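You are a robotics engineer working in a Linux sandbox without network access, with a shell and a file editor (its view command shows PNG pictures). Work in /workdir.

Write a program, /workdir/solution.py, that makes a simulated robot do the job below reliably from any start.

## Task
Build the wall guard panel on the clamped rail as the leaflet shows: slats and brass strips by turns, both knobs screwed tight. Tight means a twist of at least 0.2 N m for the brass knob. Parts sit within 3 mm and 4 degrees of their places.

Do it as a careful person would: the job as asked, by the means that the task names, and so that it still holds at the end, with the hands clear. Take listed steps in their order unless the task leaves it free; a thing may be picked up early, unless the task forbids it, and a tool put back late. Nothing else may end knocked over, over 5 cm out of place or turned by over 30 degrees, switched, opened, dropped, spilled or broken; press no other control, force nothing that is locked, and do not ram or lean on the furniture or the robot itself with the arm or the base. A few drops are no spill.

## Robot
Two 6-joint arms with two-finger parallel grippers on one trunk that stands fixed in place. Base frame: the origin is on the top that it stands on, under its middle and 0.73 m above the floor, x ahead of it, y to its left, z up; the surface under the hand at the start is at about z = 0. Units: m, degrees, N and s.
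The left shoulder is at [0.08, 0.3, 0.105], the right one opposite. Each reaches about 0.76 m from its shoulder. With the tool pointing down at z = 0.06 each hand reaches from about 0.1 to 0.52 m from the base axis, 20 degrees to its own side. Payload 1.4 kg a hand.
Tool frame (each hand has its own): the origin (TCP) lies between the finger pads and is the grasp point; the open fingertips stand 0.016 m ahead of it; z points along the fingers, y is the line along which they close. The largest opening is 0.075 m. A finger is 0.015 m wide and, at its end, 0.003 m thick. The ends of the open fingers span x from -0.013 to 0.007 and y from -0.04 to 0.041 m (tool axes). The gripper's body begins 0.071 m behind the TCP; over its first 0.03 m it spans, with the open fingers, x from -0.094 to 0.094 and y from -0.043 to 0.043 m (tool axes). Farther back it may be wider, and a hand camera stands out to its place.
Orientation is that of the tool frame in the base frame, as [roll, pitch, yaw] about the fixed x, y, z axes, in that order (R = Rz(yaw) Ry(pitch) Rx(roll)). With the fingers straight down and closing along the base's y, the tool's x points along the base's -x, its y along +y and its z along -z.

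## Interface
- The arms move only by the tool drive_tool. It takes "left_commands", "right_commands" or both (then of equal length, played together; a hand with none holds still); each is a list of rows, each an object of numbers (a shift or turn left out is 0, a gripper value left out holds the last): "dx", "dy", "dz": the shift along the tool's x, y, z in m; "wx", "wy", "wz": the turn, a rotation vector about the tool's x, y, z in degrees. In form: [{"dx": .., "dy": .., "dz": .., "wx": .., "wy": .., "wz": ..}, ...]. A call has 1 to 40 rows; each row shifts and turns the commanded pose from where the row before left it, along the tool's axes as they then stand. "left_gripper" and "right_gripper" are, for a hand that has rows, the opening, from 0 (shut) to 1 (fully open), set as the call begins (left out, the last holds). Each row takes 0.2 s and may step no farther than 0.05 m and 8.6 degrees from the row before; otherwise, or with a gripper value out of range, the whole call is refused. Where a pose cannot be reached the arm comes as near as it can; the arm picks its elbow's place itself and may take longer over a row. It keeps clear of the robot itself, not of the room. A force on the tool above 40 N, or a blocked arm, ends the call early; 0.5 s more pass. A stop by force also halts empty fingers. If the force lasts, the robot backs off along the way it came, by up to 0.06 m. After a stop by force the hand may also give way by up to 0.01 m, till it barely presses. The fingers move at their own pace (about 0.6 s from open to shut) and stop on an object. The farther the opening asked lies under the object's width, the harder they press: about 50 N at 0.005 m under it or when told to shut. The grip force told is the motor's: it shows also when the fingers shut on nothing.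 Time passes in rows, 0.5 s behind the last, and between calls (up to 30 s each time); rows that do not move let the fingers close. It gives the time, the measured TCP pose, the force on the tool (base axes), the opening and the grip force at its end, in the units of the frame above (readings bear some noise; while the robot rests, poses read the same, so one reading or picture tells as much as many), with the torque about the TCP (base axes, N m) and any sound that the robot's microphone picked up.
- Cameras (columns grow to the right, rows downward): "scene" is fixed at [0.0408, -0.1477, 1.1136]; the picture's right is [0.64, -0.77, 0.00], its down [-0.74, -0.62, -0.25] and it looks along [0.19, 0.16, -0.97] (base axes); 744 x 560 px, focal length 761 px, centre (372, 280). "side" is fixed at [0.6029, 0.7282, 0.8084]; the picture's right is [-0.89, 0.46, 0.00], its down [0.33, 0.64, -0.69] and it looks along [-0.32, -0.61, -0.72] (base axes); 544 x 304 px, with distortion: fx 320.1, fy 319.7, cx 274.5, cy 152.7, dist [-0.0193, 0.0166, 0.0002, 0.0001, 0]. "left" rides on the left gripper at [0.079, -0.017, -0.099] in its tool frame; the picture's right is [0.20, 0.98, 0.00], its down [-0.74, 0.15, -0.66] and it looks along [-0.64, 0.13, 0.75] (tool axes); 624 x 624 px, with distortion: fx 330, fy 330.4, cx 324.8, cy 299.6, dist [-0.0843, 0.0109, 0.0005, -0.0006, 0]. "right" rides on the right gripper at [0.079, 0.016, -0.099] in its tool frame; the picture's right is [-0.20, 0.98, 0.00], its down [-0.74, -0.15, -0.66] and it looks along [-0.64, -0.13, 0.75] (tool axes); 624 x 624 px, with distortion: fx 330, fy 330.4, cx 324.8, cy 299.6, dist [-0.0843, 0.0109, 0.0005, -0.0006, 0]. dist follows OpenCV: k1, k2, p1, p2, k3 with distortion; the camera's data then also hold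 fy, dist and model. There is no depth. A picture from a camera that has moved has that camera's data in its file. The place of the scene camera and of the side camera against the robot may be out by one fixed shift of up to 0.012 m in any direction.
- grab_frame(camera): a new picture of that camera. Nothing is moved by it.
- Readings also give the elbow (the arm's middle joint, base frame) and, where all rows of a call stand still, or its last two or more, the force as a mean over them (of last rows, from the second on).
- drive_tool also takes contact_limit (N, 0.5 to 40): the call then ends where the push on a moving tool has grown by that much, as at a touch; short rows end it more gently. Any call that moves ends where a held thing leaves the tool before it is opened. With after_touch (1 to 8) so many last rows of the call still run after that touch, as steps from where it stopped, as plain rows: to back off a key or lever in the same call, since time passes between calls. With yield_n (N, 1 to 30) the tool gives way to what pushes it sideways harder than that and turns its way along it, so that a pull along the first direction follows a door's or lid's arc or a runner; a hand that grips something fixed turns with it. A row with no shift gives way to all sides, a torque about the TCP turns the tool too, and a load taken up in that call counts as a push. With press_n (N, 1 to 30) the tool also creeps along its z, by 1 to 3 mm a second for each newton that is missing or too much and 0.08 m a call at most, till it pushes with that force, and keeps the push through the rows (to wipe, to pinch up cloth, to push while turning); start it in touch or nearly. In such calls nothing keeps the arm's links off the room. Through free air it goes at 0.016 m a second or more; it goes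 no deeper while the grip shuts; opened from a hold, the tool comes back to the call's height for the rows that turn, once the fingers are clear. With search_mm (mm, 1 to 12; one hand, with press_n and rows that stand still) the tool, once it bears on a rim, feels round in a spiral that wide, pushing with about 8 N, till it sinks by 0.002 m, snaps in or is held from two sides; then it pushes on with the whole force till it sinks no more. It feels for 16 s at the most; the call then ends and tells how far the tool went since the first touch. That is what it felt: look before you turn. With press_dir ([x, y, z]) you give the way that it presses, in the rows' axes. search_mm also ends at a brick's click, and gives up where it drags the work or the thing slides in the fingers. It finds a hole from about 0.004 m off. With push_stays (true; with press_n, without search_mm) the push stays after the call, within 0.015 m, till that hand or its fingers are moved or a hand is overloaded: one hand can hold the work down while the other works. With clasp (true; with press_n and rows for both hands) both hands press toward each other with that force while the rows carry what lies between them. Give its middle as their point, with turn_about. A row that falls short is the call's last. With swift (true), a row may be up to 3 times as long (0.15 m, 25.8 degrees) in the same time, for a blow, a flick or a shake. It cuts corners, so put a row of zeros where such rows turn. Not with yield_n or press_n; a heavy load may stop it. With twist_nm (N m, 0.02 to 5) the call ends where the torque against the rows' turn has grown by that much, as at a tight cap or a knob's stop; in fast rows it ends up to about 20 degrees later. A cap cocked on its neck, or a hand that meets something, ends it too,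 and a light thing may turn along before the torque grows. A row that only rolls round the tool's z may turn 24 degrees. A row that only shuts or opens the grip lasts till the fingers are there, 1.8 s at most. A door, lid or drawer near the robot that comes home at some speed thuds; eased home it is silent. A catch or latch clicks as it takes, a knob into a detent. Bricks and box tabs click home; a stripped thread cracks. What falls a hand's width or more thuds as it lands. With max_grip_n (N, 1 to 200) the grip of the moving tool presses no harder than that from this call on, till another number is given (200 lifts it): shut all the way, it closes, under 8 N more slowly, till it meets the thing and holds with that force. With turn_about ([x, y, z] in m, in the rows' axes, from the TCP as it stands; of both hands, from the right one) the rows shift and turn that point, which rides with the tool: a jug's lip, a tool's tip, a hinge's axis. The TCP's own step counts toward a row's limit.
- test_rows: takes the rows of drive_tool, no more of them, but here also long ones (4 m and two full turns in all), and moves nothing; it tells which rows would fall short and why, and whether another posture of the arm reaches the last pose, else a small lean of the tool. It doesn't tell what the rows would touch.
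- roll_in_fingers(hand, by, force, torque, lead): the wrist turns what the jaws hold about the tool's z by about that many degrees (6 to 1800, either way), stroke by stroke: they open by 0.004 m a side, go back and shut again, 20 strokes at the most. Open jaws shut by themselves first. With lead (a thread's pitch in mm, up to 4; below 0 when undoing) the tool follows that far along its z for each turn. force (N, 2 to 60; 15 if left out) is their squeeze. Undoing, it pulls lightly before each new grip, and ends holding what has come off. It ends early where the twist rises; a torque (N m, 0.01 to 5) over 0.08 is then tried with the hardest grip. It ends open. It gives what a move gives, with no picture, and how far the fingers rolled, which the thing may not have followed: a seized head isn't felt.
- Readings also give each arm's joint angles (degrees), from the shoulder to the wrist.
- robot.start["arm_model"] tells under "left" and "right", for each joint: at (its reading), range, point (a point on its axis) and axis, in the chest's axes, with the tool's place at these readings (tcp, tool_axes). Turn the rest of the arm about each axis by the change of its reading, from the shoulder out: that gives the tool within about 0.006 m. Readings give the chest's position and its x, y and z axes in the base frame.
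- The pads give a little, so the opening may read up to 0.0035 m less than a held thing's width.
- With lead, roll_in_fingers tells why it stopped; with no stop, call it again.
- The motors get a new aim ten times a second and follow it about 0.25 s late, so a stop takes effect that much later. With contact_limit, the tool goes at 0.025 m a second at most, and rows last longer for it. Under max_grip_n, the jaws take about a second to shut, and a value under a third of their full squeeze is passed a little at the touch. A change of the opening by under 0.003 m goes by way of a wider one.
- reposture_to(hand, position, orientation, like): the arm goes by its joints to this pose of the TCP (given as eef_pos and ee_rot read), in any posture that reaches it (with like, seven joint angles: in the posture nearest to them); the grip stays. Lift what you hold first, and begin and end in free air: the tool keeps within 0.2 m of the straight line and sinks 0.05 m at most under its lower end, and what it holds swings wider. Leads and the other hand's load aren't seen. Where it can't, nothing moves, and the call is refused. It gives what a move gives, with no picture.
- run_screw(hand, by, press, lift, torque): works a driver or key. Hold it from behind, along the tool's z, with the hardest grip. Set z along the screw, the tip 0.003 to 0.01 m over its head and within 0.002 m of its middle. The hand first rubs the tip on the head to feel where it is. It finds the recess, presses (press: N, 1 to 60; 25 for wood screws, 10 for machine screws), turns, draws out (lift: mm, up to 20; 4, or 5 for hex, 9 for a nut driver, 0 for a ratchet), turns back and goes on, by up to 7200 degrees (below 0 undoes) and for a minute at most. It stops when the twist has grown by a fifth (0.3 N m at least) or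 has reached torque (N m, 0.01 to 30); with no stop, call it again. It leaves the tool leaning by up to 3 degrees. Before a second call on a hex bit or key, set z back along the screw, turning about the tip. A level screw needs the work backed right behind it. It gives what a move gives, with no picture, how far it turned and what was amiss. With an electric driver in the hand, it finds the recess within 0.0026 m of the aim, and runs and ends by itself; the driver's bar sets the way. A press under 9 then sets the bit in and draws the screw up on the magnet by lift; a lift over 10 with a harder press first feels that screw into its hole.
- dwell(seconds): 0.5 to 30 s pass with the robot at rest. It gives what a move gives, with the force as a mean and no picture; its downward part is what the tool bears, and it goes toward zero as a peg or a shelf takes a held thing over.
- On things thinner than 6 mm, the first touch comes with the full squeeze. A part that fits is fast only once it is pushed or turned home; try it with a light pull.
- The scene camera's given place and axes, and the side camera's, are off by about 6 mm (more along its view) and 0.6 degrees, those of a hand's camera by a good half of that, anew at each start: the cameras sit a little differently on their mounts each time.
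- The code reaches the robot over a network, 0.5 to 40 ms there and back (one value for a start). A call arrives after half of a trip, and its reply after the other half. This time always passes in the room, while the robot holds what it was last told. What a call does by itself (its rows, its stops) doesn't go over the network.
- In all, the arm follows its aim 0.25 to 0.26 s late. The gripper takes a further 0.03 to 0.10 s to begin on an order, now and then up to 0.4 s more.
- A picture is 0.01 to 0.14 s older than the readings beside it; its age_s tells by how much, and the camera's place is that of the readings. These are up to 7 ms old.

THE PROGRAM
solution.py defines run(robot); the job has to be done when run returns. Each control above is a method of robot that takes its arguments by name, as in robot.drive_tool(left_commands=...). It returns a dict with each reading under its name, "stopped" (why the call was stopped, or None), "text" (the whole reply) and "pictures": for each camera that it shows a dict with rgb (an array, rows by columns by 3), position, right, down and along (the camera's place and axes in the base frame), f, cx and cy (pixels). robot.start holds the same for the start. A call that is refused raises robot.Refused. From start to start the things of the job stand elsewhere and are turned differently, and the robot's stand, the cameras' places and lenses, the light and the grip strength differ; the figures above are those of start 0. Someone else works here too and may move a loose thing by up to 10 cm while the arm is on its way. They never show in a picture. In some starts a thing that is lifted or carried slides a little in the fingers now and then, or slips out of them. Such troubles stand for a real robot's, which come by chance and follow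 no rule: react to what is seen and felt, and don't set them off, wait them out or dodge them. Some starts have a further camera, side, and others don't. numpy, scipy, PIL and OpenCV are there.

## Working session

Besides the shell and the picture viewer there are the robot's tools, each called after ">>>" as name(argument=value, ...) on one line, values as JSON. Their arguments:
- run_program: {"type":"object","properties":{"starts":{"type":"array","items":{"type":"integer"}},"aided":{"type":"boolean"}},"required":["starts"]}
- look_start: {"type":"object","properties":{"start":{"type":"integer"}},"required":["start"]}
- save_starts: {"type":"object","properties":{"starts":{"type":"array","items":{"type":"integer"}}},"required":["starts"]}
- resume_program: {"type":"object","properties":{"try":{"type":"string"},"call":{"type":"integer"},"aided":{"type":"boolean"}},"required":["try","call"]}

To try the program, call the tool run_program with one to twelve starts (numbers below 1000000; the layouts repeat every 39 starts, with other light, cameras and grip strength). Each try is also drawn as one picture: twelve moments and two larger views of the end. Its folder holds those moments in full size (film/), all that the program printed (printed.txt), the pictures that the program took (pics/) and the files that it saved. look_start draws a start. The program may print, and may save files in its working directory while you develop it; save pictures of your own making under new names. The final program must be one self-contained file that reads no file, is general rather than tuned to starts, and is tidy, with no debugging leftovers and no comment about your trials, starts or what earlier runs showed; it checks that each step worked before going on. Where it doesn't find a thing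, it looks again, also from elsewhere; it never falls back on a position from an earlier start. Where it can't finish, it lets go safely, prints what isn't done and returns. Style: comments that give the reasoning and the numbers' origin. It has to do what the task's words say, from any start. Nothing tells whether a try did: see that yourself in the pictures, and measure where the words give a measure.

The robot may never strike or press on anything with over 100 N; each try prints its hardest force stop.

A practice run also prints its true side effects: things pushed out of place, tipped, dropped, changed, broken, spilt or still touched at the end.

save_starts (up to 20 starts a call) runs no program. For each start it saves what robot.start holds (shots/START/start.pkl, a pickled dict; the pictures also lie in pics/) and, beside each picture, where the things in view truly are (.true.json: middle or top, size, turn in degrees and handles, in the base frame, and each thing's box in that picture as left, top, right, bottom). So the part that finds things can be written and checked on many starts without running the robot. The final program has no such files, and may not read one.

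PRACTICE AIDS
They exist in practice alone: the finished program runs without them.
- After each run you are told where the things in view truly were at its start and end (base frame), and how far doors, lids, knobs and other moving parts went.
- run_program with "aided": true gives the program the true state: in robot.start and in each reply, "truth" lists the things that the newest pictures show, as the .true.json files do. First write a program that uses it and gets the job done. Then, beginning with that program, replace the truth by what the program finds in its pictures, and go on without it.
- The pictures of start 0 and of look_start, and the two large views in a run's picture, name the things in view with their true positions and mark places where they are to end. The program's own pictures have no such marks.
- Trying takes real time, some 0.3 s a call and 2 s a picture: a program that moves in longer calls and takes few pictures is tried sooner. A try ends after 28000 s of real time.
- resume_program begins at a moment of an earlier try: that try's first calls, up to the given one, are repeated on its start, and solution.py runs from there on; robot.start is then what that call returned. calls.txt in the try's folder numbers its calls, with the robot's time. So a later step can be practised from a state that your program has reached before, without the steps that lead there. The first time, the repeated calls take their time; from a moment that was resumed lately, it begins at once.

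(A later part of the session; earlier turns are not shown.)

View /workdir/runs/019_start38/n0096_load.jpg

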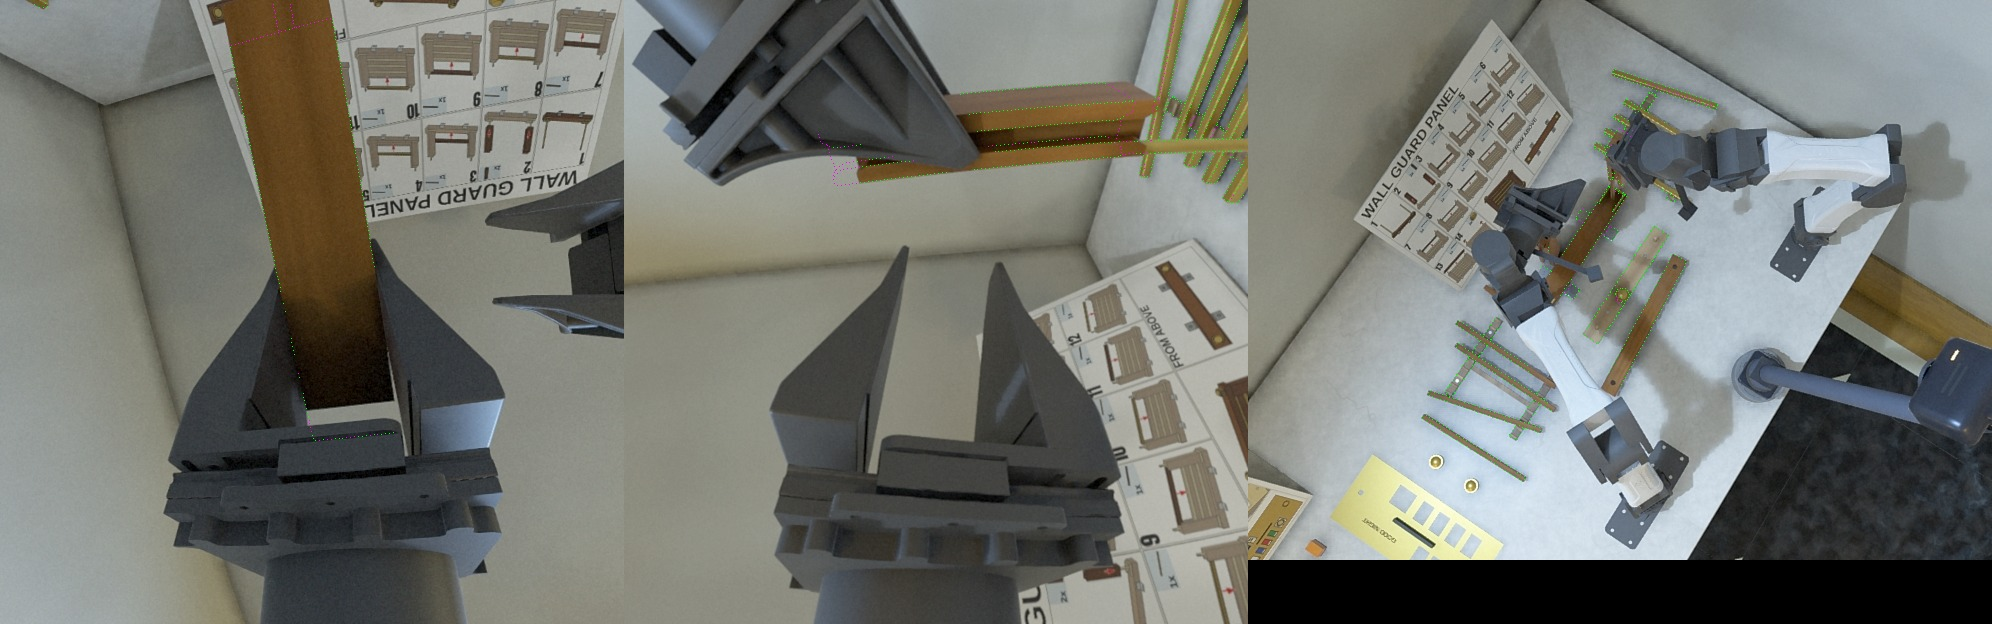

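```bash
cd /workdir && wc src/*.py dev/*.py && cat src/10_base.py src/20_shapes.py
```

```text
   102    485   3560 src/10_base.py
   174   1202   8839 src/20_shapes.py
   286   2057  16363 src/30_vision.py
   188   1322  10289 src/35_search.py
   264   1895  14479 src/40_arm.py
   113    797   6106 src/50_space.py
   303   2239  17156 src/55_plan.py
   220   1327  11362 src/60_bench.py
    67    462   4004 src/65_choose.py
   321   1921  16691 src/70_job.py
    22     45   1205 dev/e1.py
    39     95   2583 dev/e2.py
    49    165   2511 dev/exp.py
   138    389   8030 dev/geo.py
    74    200   3717 dev/kin.py
   105    468   6679 dev/lab.py
    23     82   1363 dev/m1.py
    79    258   5036 dev/m2.py
    24     71   1407 dev/m3.py
    29    101   2007 dev/m4.py
    25     64   1812 dev/m5.py
    48    224   3374 dev/note.py
    20     94   1039 dev/rec.py
    51    150   2682 dev/sfm.py
  2038  13707 108849 dev/sol.py
    23     76   1469 dev/t1.py
    22     62   1044 dev/vis0.py
    30     87   1929 dev/x1.py
    35    115   1725 dev/x2.py
    13     53   1064 dev/x3.py
     4     17    206 dev/y1.py
  4929  30230 268580 total
"""Builds the wall guard panel on the clamped rail, in the leaflet's order: two stiles, slats and
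brass strips by turns, the top rail, two knobs.

The fits are about a millimetre, while the arms' readings are off by millimetres and degrees. So
the program first calibrates arms and cameras on the clamped rail, finds the loose parts, and then
measures each part once more before it is taken, in the hand before it goes in, and in its place.
All measuring is one operation: shapes of known size are aligned with the edges in the pictures.

Units are m, rad, N and s. A pose is a 4 x 4 matrix; a small change of pose is a rotation vector
about the pose's own origin followed by a shift, both in the base's axes.
"""
from contextlib import suppress

import cv2
import numpy as np
from scipy import linalg, ndimage, sparse
from scipy.spatial import ConvexHull
from scipy.spatial.distance import cdist
from scipy.spatial.transform import Rotation

MM = 0.001
DEG = np.pi / 180
RANDOM = np.random.default_rng(0)


class Setback(Exception):
    """A step did not work out; the text says how."""


class NoWay(Setback):
    """The arm has not moved, because it found no way."""


# ---------------------------------------------------------------------------------------- poses

def pose(axes, origin):
    """Pose(s) from rotation matrices and positions."""
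    axes, origin = np.asarray(axes, float), np.asarray(origin, float)
    result = np.zeros(np.broadcast_shapes(axes.shape[:-2], origin.shape[:-1]) + (4, 4))
    result[..., :3, :3], result[..., :3, 3], result[..., 3, 3] = axes, origin, 1
    return result


def shift(x=0.0, y=0.0, z=0.0):
    return pose(np.eye(3), np.stack(np.broadcast_arrays(x, y, z), -1))


def spin(axis, angle):
    """Turn(s) about 'x', 'y' or 'z'."""
    i, j = {'x': (1, 2), 'y': (2, 0), 'z': (0, 1)}[axis]
    result = np.tile(np.eye(4), np.shape(angle) + (1, 1))
    result[..., i, i] = result[..., j, j] = np.cos(angle)
    result[..., j, i] = np.sin(angle)
    result[..., i, j] = -np.sin(angle)
    return result


def inv(T):
    axes = np.swapaxes(T[..., :3, :3], -1, -2)
    return pose(axes, -(axes @ T[..., :3, 3:])[..., 0])


def apply(T, points):
    """Points (n, 3) carried by pose(s) T."""
    return points @ np.swapaxes(T[..., :3, :3], -1, -2) + T[..., None, :3, 3]


def nudge(T, change):
    change = np.asarray(change, float)
    return pose(Rotation.from_rotvec(change[..., :3]).as_matrix() @ T[..., :3, :3],
                T[..., :3, 3] + change[..., 3:])


def offset(T, start):
    """The change that leads from start to T."""
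    turned = T[..., :3, :3] @ np.swapaxes(start[..., :3, :3], -1, -2)
    return np.concatenate([Rotation.from_matrix(turned).as_rotvec(), T[..., :3, 3] - start[..., :3, 3]], -1)


def between(start, end, step=5 * MM, angle=2 * DEG):
    """Poses on the straight way, the start left out."""
    change = offset(end, start)
    count = int(np.ceil(max(norm(change[3:]) / step, norm(change[:3]) / angle, 1)))
    return nudge(start, np.outer(np.arange(1, count + 1) / count, change))


def norm(vectors):
    return np.linalg.norm(vectors, axis=-1)


def unit(vectors):
    return vectors / norm(vectors)[..., None]


def grid(*axes):
    """All combinations of the values, one to a row."""
    return np.stack(np.meshgrid(*axes, indexing='ij'), -1).reshape(-1, len(axes))


def spread(turn, move):
    """Covariance of a change of pose from its standard deviations (one for all axes, or three)."""
    return np.diag(np.r_[np.broadcast_to(turn, 3), np.broadcast_to(move, 3)] ** 2)


# --------------------------------------------------------------------------------------- shapes
# Sizes are those of the kit and its jig, measured from calibrated close-ups, and are given in mm.

PLAIN, TEAK, BRASS, TAN, HOLE, PAPER = range(6)
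WARMTH = np.array([0, 2, 2, 1, 2, 0])       # how far each is from the table's grey towards orange


class Hull:
    """A convex piece of a shape."""

    def __init__(self, corners, material):
        hull = ConvexHull(np.asarray(corners) * MM)
        self.corners, self.material = hull.points[hull.vertices], material
        self.planes = hull.equations[np.unique(hull.equations.round(6) + 0.0, axis=0, return_index=True)[1]]
        on = np.abs(self.corners @ self.planes[:, :3].T + self.planes[:, 3]) < 1e-6
        i, j = np.nonzero(np.triu(on.astype(int) @ on.T >= 2, 1))
        self.edges = np.stack([self.corners[i], self.corners[j]], 1)

    def hit(self, origin, rays):
        """Where the rays enter (inf for a miss) and the normal there."""
        slope = rays @ self.planes[:, :3].T
        slope = np.where(np.abs(slope) < 1e-12, 1e-12, slope)
        reach = -(self.planes[:, :3] @ origin + self.planes[:, 3]) / slope
        entries = np.where(slope < 0, reach, -np.inf)
        entry, leave = entries.max(1), np.where(slope > 0, reach, np.inf).min(1)
        return np.where((entry < leave) & (entry > 0), entry, np.inf), self.planes[entries.argmax(1), :3]

    def outline(self, origin):
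        return self.edges


def block(x, y, z, material):
    return Hull(grid(x, y, z), material)


class Round:
    """An upright cylinder as a piece of a shape."""

    def __init__(self, x, y, radius, z, material):
        self.centre, self.radius, self.z = np.array([x, y]) * MM, radius * MM, np.array(z) * MM
        self.material = material
        self.corners = grid([x - radius, x + radius], [y - radius, y + radius], z) * MM
        # The rims as 16 chords, drawn 1.3 % wider so that on average they lie on the circle.
        ring = self.around(np.linspace(0, 2 * np.pi, 17), 1.013)
        self.rims = np.concatenate([np.stack([ring[:-1, k], ring[1:, k]], 1) for k in (0, 1)])

    def around(self, angles, scale=1.0):
        """Lines along the side, at these angles."""
        xy = self.centre + scale * self.radius * np.c_[np.cos(angles), np.sin(angles)]
        return np.stack([np.c_[xy, np.full(len(xy), z)] for z in self.z], 1)

    def hit(self, origin, rays):
        start = origin[:2] - self.centre
        a, b = (rays[:, :2] ** 2).sum(1) + 1e-12, rays[:, :2] @ start
        root = np.sqrt(np.maximum(b * b - a * (start @ start - self.radius ** 2), 0))
        rise = np.where(np.abs(rays[:, 2]) < 1e-9, 1e-9, rays[:, 2])
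        caps = (self.z - origin[2]) / rise[:, None]
        side, cap = (-b - root) / a, caps.min(1)
        entry = np.maximum(side, cap)
        normal = np.where((cap > side)[:, None], np.outer(-np.sign(rise), [0, 0, 1]),
                          np.c_[(start + side[:, None] * rays[:, :2]) / self.radius, 0 * rise])
        return np.where((entry < np.minimum((root - b) / a, caps.max(1))) & (entry > 0), entry, np.inf), normal

    def outline(self, origin):
        start = origin[:2] - self.centre
        if norm(start) < 1.05 * self.radius:
            return self.rims
        angles = np.arctan2(start[1], start[0]) + np.array([-1, 1]) * np.arccos(self.radius / norm(start))
        return np.concatenate([self.rims, self.around(angles)])


def box_distance(points, box):
    """Distance from a box that is given by its three ranges; negative inside."""
    beyond = np.maximum(box[..., 0] - points, points - box[..., 1])
    return norm(np.maximum(beyond, 0)) + np.minimum(beyond.max(-1), 0)


class Kind:
    """A shape: the pieces that cameras see, and the boxes that the arms keep clear of."""

    def __init__(self, name, pieces, boxes=None):
        self.name, self.pieces, self.material = name, pieces, pieces[0].material
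        corners = np.concatenate([piece.corners for piece in pieces])
        self.corners = grid(*zip(corners.min(0), corners.max(0)))
        self.boxes = np.array(boxes) * MM if boxes else np.stack([corners.min(0), corners.max(0)], 1)[None]
        self.box_corners = np.array([grid(*box) for box in self.boxes])
        self.half = self.boxes[0, :, 1]


class Body:
    """A thing in the room. A part counts as built in once it has been seen in its place."""

    def __init__(self, kind, T):
        self.kind, self.T, self.built, self.staged = kind, T, False, False

    def distance(self, points):
        local = apply(inv(self.T), points)
        return np.min([box_distance(local, box) for box in self.kind.boxes], 0)

    def doubt(self, sway, move):
        """Covariance of its pose when, about its own axes, its ends may sway and its middle move by so much."""
        levers = np.maximum(np.roll(self.kind.half, 1), np.roll(self.kind.half, 2))
        if self.kind.half[0] > 0.1:     # a bar lies on one of its faces, so it is not free to roll
            levers[0] = levers[1]
        axes = linalg.block_diag(self.T[:3, :3], self.T[:3, :3])
        return axes @ spread(sway / levers, move) @ axes.T


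def stile_pieces():
    """The groove, 8 deep and 11 wide, faces +x and is flared to 18 at both ends; the bore is 3 off centre."""
    cheeks = [Hull([[x, side * y, end * z] for x in (10, 17.8) for end in (1, -1)
                    for y, z in ((13.8, 75.8), (9, 75.8), (5.5, 70))], TEAK) for side in (1, -1)]
    bore = [Round(-3, 0, 4.7, (end * 75.8, end * 75.85), HOLE) for end in (1, -1)]
    return [block((-17.8, 10), (-13.8, 13.8), (-75.8, 75.8), TEAK)] + cheeks + bore


def jig_kind():
    """The clamped rail (along y, its middle on the table at the origin) and all that is fixed around it.
    What stands on the table seems to begin 1 mm above it, where its shadow ends."""
    pieces = [block((-20.6, 20.6), (-149.6, 149.6), (1, 22.2), TEAK), block((-133.4, -97.7), (-130, 130), (1, 5.6), TAN)]
    boxes = [((-21, 21), (-150, 150), (0, 22)), ((-133, -97), (-130, 130), (0, 6))]
    for side in (1, -1):
        def across(near, far):
            return sorted((side * near, side * far))

        pieces += [Round(0, side * 128, 3.5, (22, 203), BRASS), block((-17, 17), across(144, 146.5), (22, 33), BRASS)]
        boxes += [((-4, 4), across(124, 132), (0, 204)),                # rod
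                  ((-18, 18), across(104, 147), (0, 34)),               # socket
                  ((-45, 45), across(58, 82), (0, 3)),                  # clamps
                  ((-24, 24), across(58, 82), (0, 18)),
                  ((-119, -111), across(101, 109), (0, 24))]            # peg of the holder
        for other in (1, -1):
            rack = (other * 75 - 28.4, other * 75 - 11.8), across(192.5, 368.5)
            pieces += [block((other * 15, other * 16.5), across(104.3, 144), (22, 33.3), BRASS),
                       block((other * 23.4, other * 44), across(58, 82), (2.2, 2.5), PLAIN),
                       block(*rack, (1.6, 4.9), TAN)]
            boxes.append(rack + ((0, 13),))
    return Kind('clamped rail', pieces, boxes)


def bar(name, length, width, height, material, *holes):
    """Rounded corners make a bar look 0.3 mm slimmer on each side than it is."""
    half = np.array([length, width, height]) / 2
    return Kind(name, [block(*np.outer(half - 0.3, [-1, 1]), material), *holes], [np.outer(half, [-1, 1])])


def furniture(name, *boxes):
    return Kind(name, [block(*box, PLAIN) for box in boxes], boxes)


JIG = jig_kind()
TABLE = furniture('table', ((-900, 900), (-900, 1500), (-99, 0)))
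# From the rail's middle: the walls to the right and behind, and the things of the job to the left.
ROOM = furniture('room', ((-900, 900), (-900, -486), (0, 1500)), ((375, 900), (-900, 1500), (0, 1500)),
                 ((-110, 30), (468, 540), (0, 24)), ((-250, 340), (535, 1500), (0, 60)), ((140, 340), (640, 1500), (0, 300)))
PANEL = furniture('finished panel', ((-16, 16), (-150, 150), (0, 194)))
LEAFLET = furniture('leaflet', ((0, 60), (-330, 330), (0, 360)))
STILE = Kind('stile', stile_pieces())
SLAT = bar('slat', 228, 10, 18, TEAK)
STRIP = bar('brass strip', 228, 10, 12, BRASS)
RAIL = bar('top rail', 300, 32, 18, TEAK, *[Round(x, 0, 4.7, (end * 8.7, end * 8.75), HOLE)
                                            for x in (128, -128) for end in (1, -1)])
KNOB = Kind('knob', [Round(0, 0, 13, (-10, 4), BRASS), Round(0, 0, 8, (4, 10), BRASS)])
KIT = {STILE: 2, SLAT: 5, STRIP: 5, RAIL: 1, KNOB: 2}


def ball_chain(kind):
    """Balls (x, y, z, radius) that cover a part."""
    half = np.sort(kind.half)
    end = np.where(kind.half == half[2], half[2] - half[0] / 2, 0) * (half[2] > 0.05)
    count = int(2 * norm(end) / half[1]) + 1
    return np.c_[np.linspace(-end, end, count), np.full(count, 1.05 * norm(half[:2]))]
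```

```bash
cd /workdir && cat src/40_arm.py src/50_space.py
```

```text
# ----------------------------------------------------------------------------------------- arms
# Joints, alike for both arms: swing about z; shoulder, elbow and wrist pitch; wrist yaw; roll.
# Lengths and ranges are those of robot.start["arm_model"].

LOWEST = np.array([-148, -88, 2, -88, -88, -118]) * DEG
HIGHEST = np.array([148, 118, 175, 88, 88, 118]) * DEG
SHOULDER, UPPER_ARM, FOREARM, ELBOW_CRANK, WRIST = 0.02, 0.264, 0.245, 0.06, 0.074
TOOL = shift(0.044, 0, 0.1663)      # the grasp point from the wrist's centre: it is off the roll axis
FULL_OPENING = 0.075


def links(q):
    """Poses of upper arm, forearm, wrist and tool, from the arm's mount."""
    upper = spin('z', q[..., 0]) @ shift(SHOULDER) @ spin('y', q[..., 1])
    fore = upper @ shift(z=UPPER_ARM) @ spin('y', q[..., 2])
    wrist = fore @ shift(-ELBOW_CRANK, 0, FOREARM) @ spin('y', q[..., 3])
    tool = wrist @ shift(z=WRIST) @ spin('x', q[..., 4]) @ spin('z', q[..., 5]) @ TOOL
    return np.stack([upper, fore, wrist, tool], -3)


def joints(T):
    """Joint angles for tool poses seen from the mount (elbow up); nan where the arm is too short."""
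    centre = (T @ inv(TOOL))[..., :3, 3]
    swing = np.arctan2(centre[..., 1], centre[..., 0])
    axes = spin('z', -swing) @ T
    pitch = np.arctan2(axes[..., 0, 2], axes[..., 2, 2])
    out = np.hypot(centre[..., 0], centre[..., 1]) - SHOULDER - WRIST * np.sin(pitch)
    up = centre[..., 2] - WRIST * np.cos(pitch)
    fore = np.hypot(FOREARM, ELBOW_CRANK)
    cosine = (out ** 2 + up ** 2 - UPPER_ARM ** 2 - fore ** 2) / (2 * UPPER_ARM * fore)
    bend = np.arccos(np.where(np.abs(cosine) < 1, cosine, np.nan))
    shoulder = np.arctan2(out, up) - np.arctan2(fore * np.sin(bend), UPPER_ARM + fore * np.cos(bend))
    elbow = bend + np.arctan2(ELBOW_CRANK, FOREARM)
    return np.stack([swing, shoulder, elbow, (pitch - shoulder - elbow + np.pi) % (2 * np.pi) - np.pi,
                     -np.arcsin(np.clip(axes[..., 1, 2], -1, 1)), np.arctan2(axes[..., 1, 0], axes[..., 1, 1])], -1)


def sag(q):
    """What the joints give beyond their readings under the arm's weight: the shoulder and the wrist's yaw
    fall through their play, and the wrist bends. Torques (N m) are estimates from the links' sizes; play
    and give were measured with the hand cameras."""
    fore = q[..., 1] + q[..., 2]
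    hand = fore + q[..., 3]
    yaw = 0.48 * np.sin(q[..., 4]) * np.cos(hand)
    wrist = (1.07 + 0.48 * np.cos(q[..., 4])) * np.sin(hand) - 0.23 * np.cos(hand)
    elbow = wrist + 4.93 * np.sin(fore) - 1.44 * np.cos(fore)
    shoulder = elbow + 8.5 * np.sin(q[..., 1])
    return DEG * np.stack([0 * yaw, 0.3 * np.tanh(shoulder / 0.2) + 0.02 * shoulder, 0.02 * elbow, 0.2 * wrist,
                           0.1 * np.tanh(yaw / 0.05) + 0.2 * yaw, 0 * yaw], -1)


def leeway(q):
    """How far the joints are from their ends; the elbow also from the stretched arm (14 degrees)."""
    room = np.minimum(np.minimum(q - LOWEST, HIGHEST - q).min(-1), (q[..., 2] - 24 * DEG) / 2)
    return np.nan_to_num(room, nan=-1)


def row_of_balls(start, end, radius, count):
    return np.c_[np.linspace(start, end, count), np.full(count, radius)] * MM


def carry(T, balls):
    centres = apply(T, balls[..., :3])
    return np.concatenate([centres, np.broadcast_to(balls[..., 3:], centres.shape[:-1] + (1,))], -1)


def finger_balls():
    """One finger with its pad at y = 0: a wedge that widens and thickens towards the gripper's body."""
    rows = []
    for z, back, radius in ((13.5, -8, 2), (10, -10, 2), (5, -12, 2.5), (-1, -15, 3), (-8, -18, 4), (-17, -23, 5.5),
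                            (-28, -28, 7), (-42, -36, 9), (-60, -76, 13)):
        front = 9 - radius
        rows.append(row_of_balls((back, radius, z), (front, radius, z), radius, int((front - back) / 1.7 / radius) + 2))
    return np.concatenate(rows)


# The arm as balls (x, y, z, radius) in the frames of its links, drawn over pictures of it with some room.
ARM_BALLS = [row_of_balls((0, 0, 60), (0, 0, 264), 48, 6),
             np.r_[row_of_balls((0, 0, 0), (-55, 0, 45), 50, 3), row_of_balls((-60, 0, 90), (-60, 0, 245), 42, 5)],
             np.r_[row_of_balls((-55, 0, 20), (-55, 0, 74), 42, 3), row_of_balls((0, 0, 30), (0, 0, 74), 40, 2)]]
HAND_BALLS = np.concatenate([row_of_balls((x, -33, -81), (x, 33, -81), 12, 5) for x in (-8, -80)]
                            + [row_of_balls((-26, y, -83), (-62, y, -83), 14, 3) for y in (-31, 31)]
                            + [row_of_balls((-44, 0, -100), (-44, 0, -166), 36, 4)])
FINGER_BALLS = finger_balls()
MAST_BALLS = np.r_[row_of_balls((0, 0, 0), (0, 0, 0), 55, 1), row_of_balls((0, 0, 50), (0, 0, 500), 31, 19)]
# The robot's fixed parts, with the berth that the robot itself keeps from them (as test_rows tells).
TRUNK_BALLS = np.concatenate([MAST_BALLS + [0, 0, 0, 11 * MM]] + [row_of_balls((60, y, 30), (60, y, 105), 68, 3) for y in (300, -300)])
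FEET = [Body(furniture('foot', ((-40, 40), (-104, 104), (0, 12)), ((-48, 48), (-92, 92), (0, 50))), shift(0.06, y))
        for y in (0.3, -0.3)]


class HandCamera(Camera):
    """A camera on a gripper. Its errors are the whole arm's: of the arm's mount (6), of the joints' zeros (6)
    and of its own seat on the gripper (6)."""

    def __init__(self, name, picture, mount, tool):
        super().__init__(name, picture)
        self.mount, self.seat, self.sample = mount, inv(tool) @ self.given, picture
        self.errors = np.zeros(18)
        # Wrist zeros make up most of the data sheet's 2 to 6 degrees.
        self.doubt = linalg.block_diag(spread(0.8 * DEG, 8 * MM), spread(0.6 * DEG, 2.5 * DEG), spread(0.4 * DEG, 4 * MM))

    def scatter(self, slopes):
        """Play in the joints, most of it in those that no weight holds to one side."""
        play = slopes[:, 6:12] * np.array([0.13, 0.05, 0.05, 0.05, 0.08, 0.1]) * DEG
        return play @ play.T + spread(0.07 * DEG, 0.4 * MM)

    def true_seat(self, errors):
        return nudge(self.seat, errors[12:])

    def blank_view(self, hand):
        """A view that only serves to tell what would be shown past these balls (in the tool's frame)."""
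        view = View(self, self.sample)
        view.T = self.true_seat(self.errors)
        view.hide(hand)
        return view

    def locate(self, given, errors):
        q = joints(inv(self.mount) @ given @ inv(self.seat))
        return nudge(self.mount, errors[:6]) @ links(q + sag(q) + errors[6:12])[3] @ self.true_seat(errors)


class Arm:
    """One arm. Joint angles are always as read; poses are true ones, as far as the calibration goes."""

    FRICTION = np.array([0.11, 0.18, 0.17, 0.17, 0.2, 0.17]) * DEG      # how far a moving joint trails its aim

    def __init__(self, robot, name):
        self.robot, self.name, self.side = robot, name, 1 if name == 'left' else -1
        self.mount = shift(0.06, 0.3 * self.side, 0.105)
        self.read(robot.start)
        self.camera = HandCamera(name, robot.start['pictures'][name], self.mount, self.reading)
        self.aim = self.reading         # the pose that the motors were last told
        self.load = None                # the part in the fingers
        self.hold = np.eye(4)           # its pose in the tool's frame
        self.droop = np.zeros(6)        # what the aim must lead the joints by against the weight
        self.drag = np.zeros(6)         # which way each joint last moved, from -1 to 1

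    def read(self, reply):
        angles = Rotation.from_euler('xyz', reply[self.name + '_ee_rot'], degrees=True)
        self.locate(pose(angles.as_matrix(), reply[self.name + '_eef_pos']))
        self.opening, self.joint_readings = reply[self.name + '_grip_width'], reply[self.name + '_joint angles']
        self.force, self.torque = (np.array(reply[self.name + '_wrist_' + what]) for what in ('force', 'torque'))
        self.reply = reply

    def locate(self, reading):
        self.reading, self.q = reading, joints(inv(self.mount) @ reading)

    def links(self, q):
        return nudge(self.mount, self.camera.errors[:6]) @ links(q + sag(q) + self.camera.errors[6:12])

    def tool(self, q=None):
        return self.links(self.q if q is None else q)[..., 3, :, :]

    def solve(self, T):
        q = joints(inv(nudge(self.mount, self.camera.errors[:6])) @ T) - self.camera.errors[6:12]
        return q - sag(q)

    def mirror(self, degrees):
        """A posture that is given for the left arm."""
        return np.array(degrees) * DEG * [self.side, 1, 1, 1, self.side, self.side]

    def hand(self, T, opening):
        """Balls that cover the gripper at the tool's pose(s): both fingers, its body, and the camera on its stalk."""
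        middle = (86, -18 * self.side, -110)        # of the camera's housing, a cube of 20 mm
        balls = np.r_[FINGER_BALLS, FINGER_BALLS * [1, -1, 1, 1], HAND_BALLS,
                      row_of_balls((-5, 0, -120), middle, 7, 9), row_of_balls(middle, middle, 17, 1)]
        apart = np.repeat([0.5, -0.5, 0], [len(FINGER_BALLS), len(FINGER_BALLS), len(HAND_BALLS) + 10])
        balls = carry(T, balls)
        balls[..., :3] += (np.asarray(opening)[..., None] * T[..., :3, 1])[..., None, :] * apart[:, None]
        return balls

    def balls(self, q=None, opening=None):
        """Balls that cover the whole arm, from the shoulder out."""
        frames = self.links(self.q if q is None else q)
        return np.concatenate([carry(frames[..., k, :, :], balls) for k, balls in enumerate(ARM_BALLS)]
                              + [self.hand(frames[..., 3, :, :], self.opening if opening is None else opening)], -2)

    def drive(self, aims, **options):
        """Sends the motors through these joint angles, one row each. Returns why it stopped short, or None."""
        poses = self.mount @ links(np.clip(aims, LOWEST + 0.2 * DEG, HIGHEST - 0.2 * DEG))[:, 3]
        for first in range(0, len(poses), 40):
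            batch = poses[first:first + 40]
            changes = offset(inv(np.r_[[self.aim], batch[:-1]]) @ batch, np.eye(4)) / [DEG, DEG, DEG, 1, 1, 1]
            rows = [dict(zip(('wx', 'wy', 'wz', 'dx', 'dy', 'dz'), change.tolist())) for change in changes]
            reply = self.robot.drive_tool(**{self.name + '_commands': rows}, **options)
            self.read(reply)
            self.aim = self.reading if reply['stopped'] else batch[-1]
            if reply['stopped']:
                return reply['stopped']
            if 'out of reach' in reply['text']:
                self.relax()
                return 'the robot keeps it off its own body'
        return None

    def relax(self):
        """Makes the present pose the aim. Rows count from the aim, so it has to be known, even where the robot
        has changed it to keep clear of itself."""
        self.aim, self.droop = self.reading, np.zeros(6)
        with suppress(self.robot.Refused):
            self.read(self.robot.reposture_to(hand=self.name, position=self.aim[:3, 3].tolist(), like=self.joint_readings,
                                              orientation=Rotation.from_matrix(self.aim[:3, :3]).as_euler('xyz', degrees=True).tolist()))

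    def aimed(self):
        return joints(inv(self.mount) @ self.aim)

    def follow(self, way, speed, free=True, creep=0.15 * MM, **options):
        """Goes through these joint angles with the tool at that speed (m/s) at most. The aim leads each joint by
        its friction and its droop. After a free move, what is still amiss is put down to the droop."""
        way = np.r_[[self.q], way]
        fine = np.concatenate([way[:1]] + [np.linspace(a, b, int(np.abs(b - a).max() / (0.5 * DEG)) + 2)[1:]
                                           for a, b in zip(way, way[1:])])
        aims = [self.aimed()]
        for before, q in zip(fine, fine[1:]):
            self.drag = np.clip(self.drag + (q - before) / (0.3 * DEG), -1, 1)
            aims.append(q + self.droop + self.FRICTION * self.drag)
        aims = np.array(aims)
        poses = links(aims)[:, 3]
        change = offset(poses[1:], poses[:-1])
        turn = np.maximum(norm(change[:, :3]), np.abs(np.diff(aims, axis=0)).max(1))
        length = np.r_[0, np.cumsum(np.maximum(norm(change[:, 3:]), 0.2 * turn) + 1e-9)]
        # The arm trembles the more the faster it goes, so the last rows shrink to a creep. A row lasts
        # 0.2 s and may turn 8.6 degrees.
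        stride = min(0.2 * speed, 0.2 * 8 * DEG)
        left = np.r_[0, np.cumsum(np.minimum(stride, creep * 1.7 ** np.minimum(np.arange(2000), 20)))]
        left = left[:max(np.searchsorted(left, length[-1]), 3) + 1]
        ticks = length[-1] * (1 - left[-2::-1] / left[-1])
        stopped = self.drive(np.stack([np.interp(ticks, length, angles) for angles in aims.T], 1), **options)
        if stopped:
            raise Setback(f'the {self.name} arm was stopped: {stopped}')
        if free:
            self.droop = self.droop + 0.5 * (way[-1] - self.q)
            if np.abs(self.droop).max() > 2.2 * DEG:        # twice what weight explains
                note('RELAX', self.droop[:3] / DEG * MM, self.droop[3:] / DEG * MM)
                self.relax()

    def glide(self, poses, speed=0.06, free=True):
        """Takes the tool through these poses on straight lines. Returns how far it ends from the last."""
        poses = [self.tool()] + list(poses)
        way = self.solve(np.concatenate([between(a, b) for a, b in zip(poses, poses[1:])]))
        if leeway(way).min() < -2 * DEG:
            raise NoWay(f'the {self.name} arm cannot reach that far')
        self.follow(way, speed, free)
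        return offset(self.tool(), poses[-1])

    def home_in(self, T, across, height, points=np.zeros((1, 3))):
        """Repeats a free move until these points of the tool's frame are so near to where the pose T puts them."""
        for _ in range(6):
            self.glide([T])
            miss = apply(self.tool(), points) - apply(T, points)
            if norm(miss / [across, across, height]).max() < 1:
                return
        if norm(miss).max() > 6 * MM:
            raise Setback(f'something holds the {self.name} arm back')

    def grip(self, opening, force=200):
        """Sets the fingers; the arm's aim stays."""
        reply = self.robot.drive_tool(**{self.name + '_commands': [{'dx': 0.0}] * 2, self.name + '_gripper': opening / FULL_OPENING},
                                      max_grip_n=force)
        self.read(reply)
        if reply['stopped']:
            self.aim = self.reading


# ----------------------------------------------------------------------------------- free space

FAR = 0.03      # gaps wider than this are all the same
ARM_COUNT, FINGER_COUNT = sum(map(len, ARM_BALLS)), 2 * len(FINGER_BALLS)
SEEN_BY_ITSELF = slice(ARM_COUNT, -10)      # the balls of an arm that can show in its own camera


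def bulky(balls):
    """An arm's balls with the berth that the robot keeps between its two arms."""
    balls = balls.copy()
    balls[..., 3] += np.where(np.arange(balls.shape[-2]) < ARM_COUNT, 14, 5) * MM
    return balls


def gaps_around(balls, bodies, others=()):
    """How far each of the balls is from the nearest of the bodies and of the other balls."""
    flat = balls.reshape(-1, 4)
    gaps = np.full(len(flat), FAR)
    low, high = ((flat[:, :3] + side * (flat[:, 3:] + FAR)).T.copy() for side in (-1, 1))
    lowest, highest = low.min(1, initial=9), high.max(1, initial=-9)

    def near(corners):
        start, end = corners.min(0), corners.max(0)
        if (start > highest).any() or (end < lowest).any():
            return ()
        i = np.nonzero((low[2] < end[2]) & (low[1] < end[1]) & (high[1] > start[1]))[0]
        return i[(low[0, i] < end[0]) & (high[0, i] > start[0]) & (high[2, i] > start[2])]

    for body in bodies:
        for box, corners in zip(body.kind.boxes, apply(body.T, body.kind.box_corners)):
            if len(i := near(corners)):
                local = (flat[i, :3] - body.T[:3, 3]) @ body.T[:3, :3]
                gaps[i] = np.minimum(gaps[i], box_distance(local, box) - flat[i, 3])
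    for first in range(0, len(others), 19):
        some = others[first:first + 19]
        if len(i := near(np.r_[some[:, :3] - some[:, 3:], some[:, :3] + some[:, 3:]])):
            gaps[i] = np.minimum(gaps[i], (cdist(flat[i, :3], some[:, :3]) - some[:, 3]).min(1) - flat[i, 3])
    return gaps.reshape(balls.shape[:-1])


class Space:
    """What one arm has to keep clear of: these bodies and balls, and the robot's own fixed parts."""

    def __init__(self, arm, bodies, balls=np.zeros((0, 4))):
        self.arm, self.bodies, self.balls = arm, bodies, np.r_[MAST_BALLS, balls]

    def clearance(self, q, opening, carried=np.zeros((0, 4))):
        """The least gap around the arm and the balls that it carries (in the tool's frame), in each posture.
        The fingers may come closer to things than the rest, whose shape is known less well."""
        balls, tool = self.arm.balls(q, opening), self.arm.tool(q)
        balls[..., :ARM_COUNT, 3] += 3 * MM
        balls[..., ARM_COUNT + FINGER_COUNT:, 3] += 3 * MM
        # The robot keeps its berth from where it believes the hand to be.
        believed = carry(self.arm.mount @ links(q)[..., 3, :, :] @ inv(tool), balls[..., ARM_COUNT - len(ARM_BALLS[2]):, :])
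        balls = np.concatenate([balls, carry(tool, carried)], -2)
        hand, upper = balls[..., ARM_COUNT::2, :], balls[..., :len(ARM_BALLS[0]):2, :]
        own = norm(hand[..., None, :3] - upper[..., None, :, :3]) - hand[..., 3:] - upper[..., None, :, 3]
        return np.min([gaps_around(balls, self.bodies, self.balls).min(-1), own.min((-1, -2)) - 6 * MM,
                       gaps_around(believed, FEET, TRUNK_BALLS).min(-1),
                       gaps_around(carry(tool, carried), FEET, TRUNK_BALLS[len(MAST_BALLS):]).min(-1, initial=FAR)], 0)

    def way(self, goal, opening, carried=np.zeros((0, 4))):
        """Postures to pass on the way to the goal, with as wide a berth as can be had; None if there is no way."""
        ends = np.array([self.arm.q, goal])
        tips, gaps = self.arm.tool(ends)[:, :3, 3], self.clearance(ends, opening, carried)
        for berth, tries in ((25 * MM, 60), (14 * MM, 150), (7 * MM, 400)):
            def free(a, b):
                # No point of the arm moves more than about 10 mm from one check to the next.
                q = np.linspace(a, b, int(np.abs(b - a) @ [0.5, 0.45, 0.4, 0.25, 0.2, 0.15] / 0.012) + 2)
                # Near the two ends, the berth need be no wider than it is there.
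                away = norm(self.arm.tool(q)[:, None, :3, 3] - tips)
                needed = np.minimum(berth, (gaps - 1.5 * MM + 6 * berth * away).min(1))
                return all((self.clearance(q[some], opening, carried) > needed[some]).all()
                           for some in (slice(len(q) % 6 // 2, None, 6), slice(None)))

            way = connect(*ends, free, tries)
            if way is not None:
                return way[1:]
        return None


def random_postures(count):
    """Postures with the hand somewhere over the bench."""
    return RANDOM.uniform(np.array([-110, -65, 32, -70, -80, -112]) * DEG, np.array([110, 70, 150, 84, 80, 112]) * DEG,
                          (count, 6))


def connect(start, goal, free, tries):
    """Grows trees of free straight moves from both ends until they meet (RRT-Connect), then cuts corners."""
    if free(start, goal):
        return [start, goal]
    trees = [[start]], [[goal]]         # each branch is the whole way from its root
    for k in range(tries):
        near, far = trees[k % 2], trees[1 - k % 2]
        toward = random_postures(1)[0]
        if k % 4 < 2:                   # most ways lead up and over
            toward = 0.25 * toward + 0.75 * np.r_[near[0][0][0], np.array([-30, 85, 60]) * DEG, near[0][0][4:]]
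        branch = min(near, key=lambda way: norm(way[-1] - toward))
        step = branch[-1] + (toward - branch[-1]) * min(1, RANDOM.uniform(10, 50) * DEG / norm(toward - branch[-1]))
        if not free(branch[-1], step):
            continue
        near.append(branch + [step])
        other = min(far, key=lambda way: norm(way[-1] - step))
        if free(step, other[-1]):
            way = near[-1] + other[::-1] if k % 2 == 0 else other + near[-1][::-1]
            short = [0]
            while short[-1] < len(way) - 1:
                short.append(next(j for j in range(len(way) - 1, short[-1], -1)
                                  if j == short[-1] + 1 or free(way[short[-1]], way[j])))
            return [way[j] for j in short]
    return None
```

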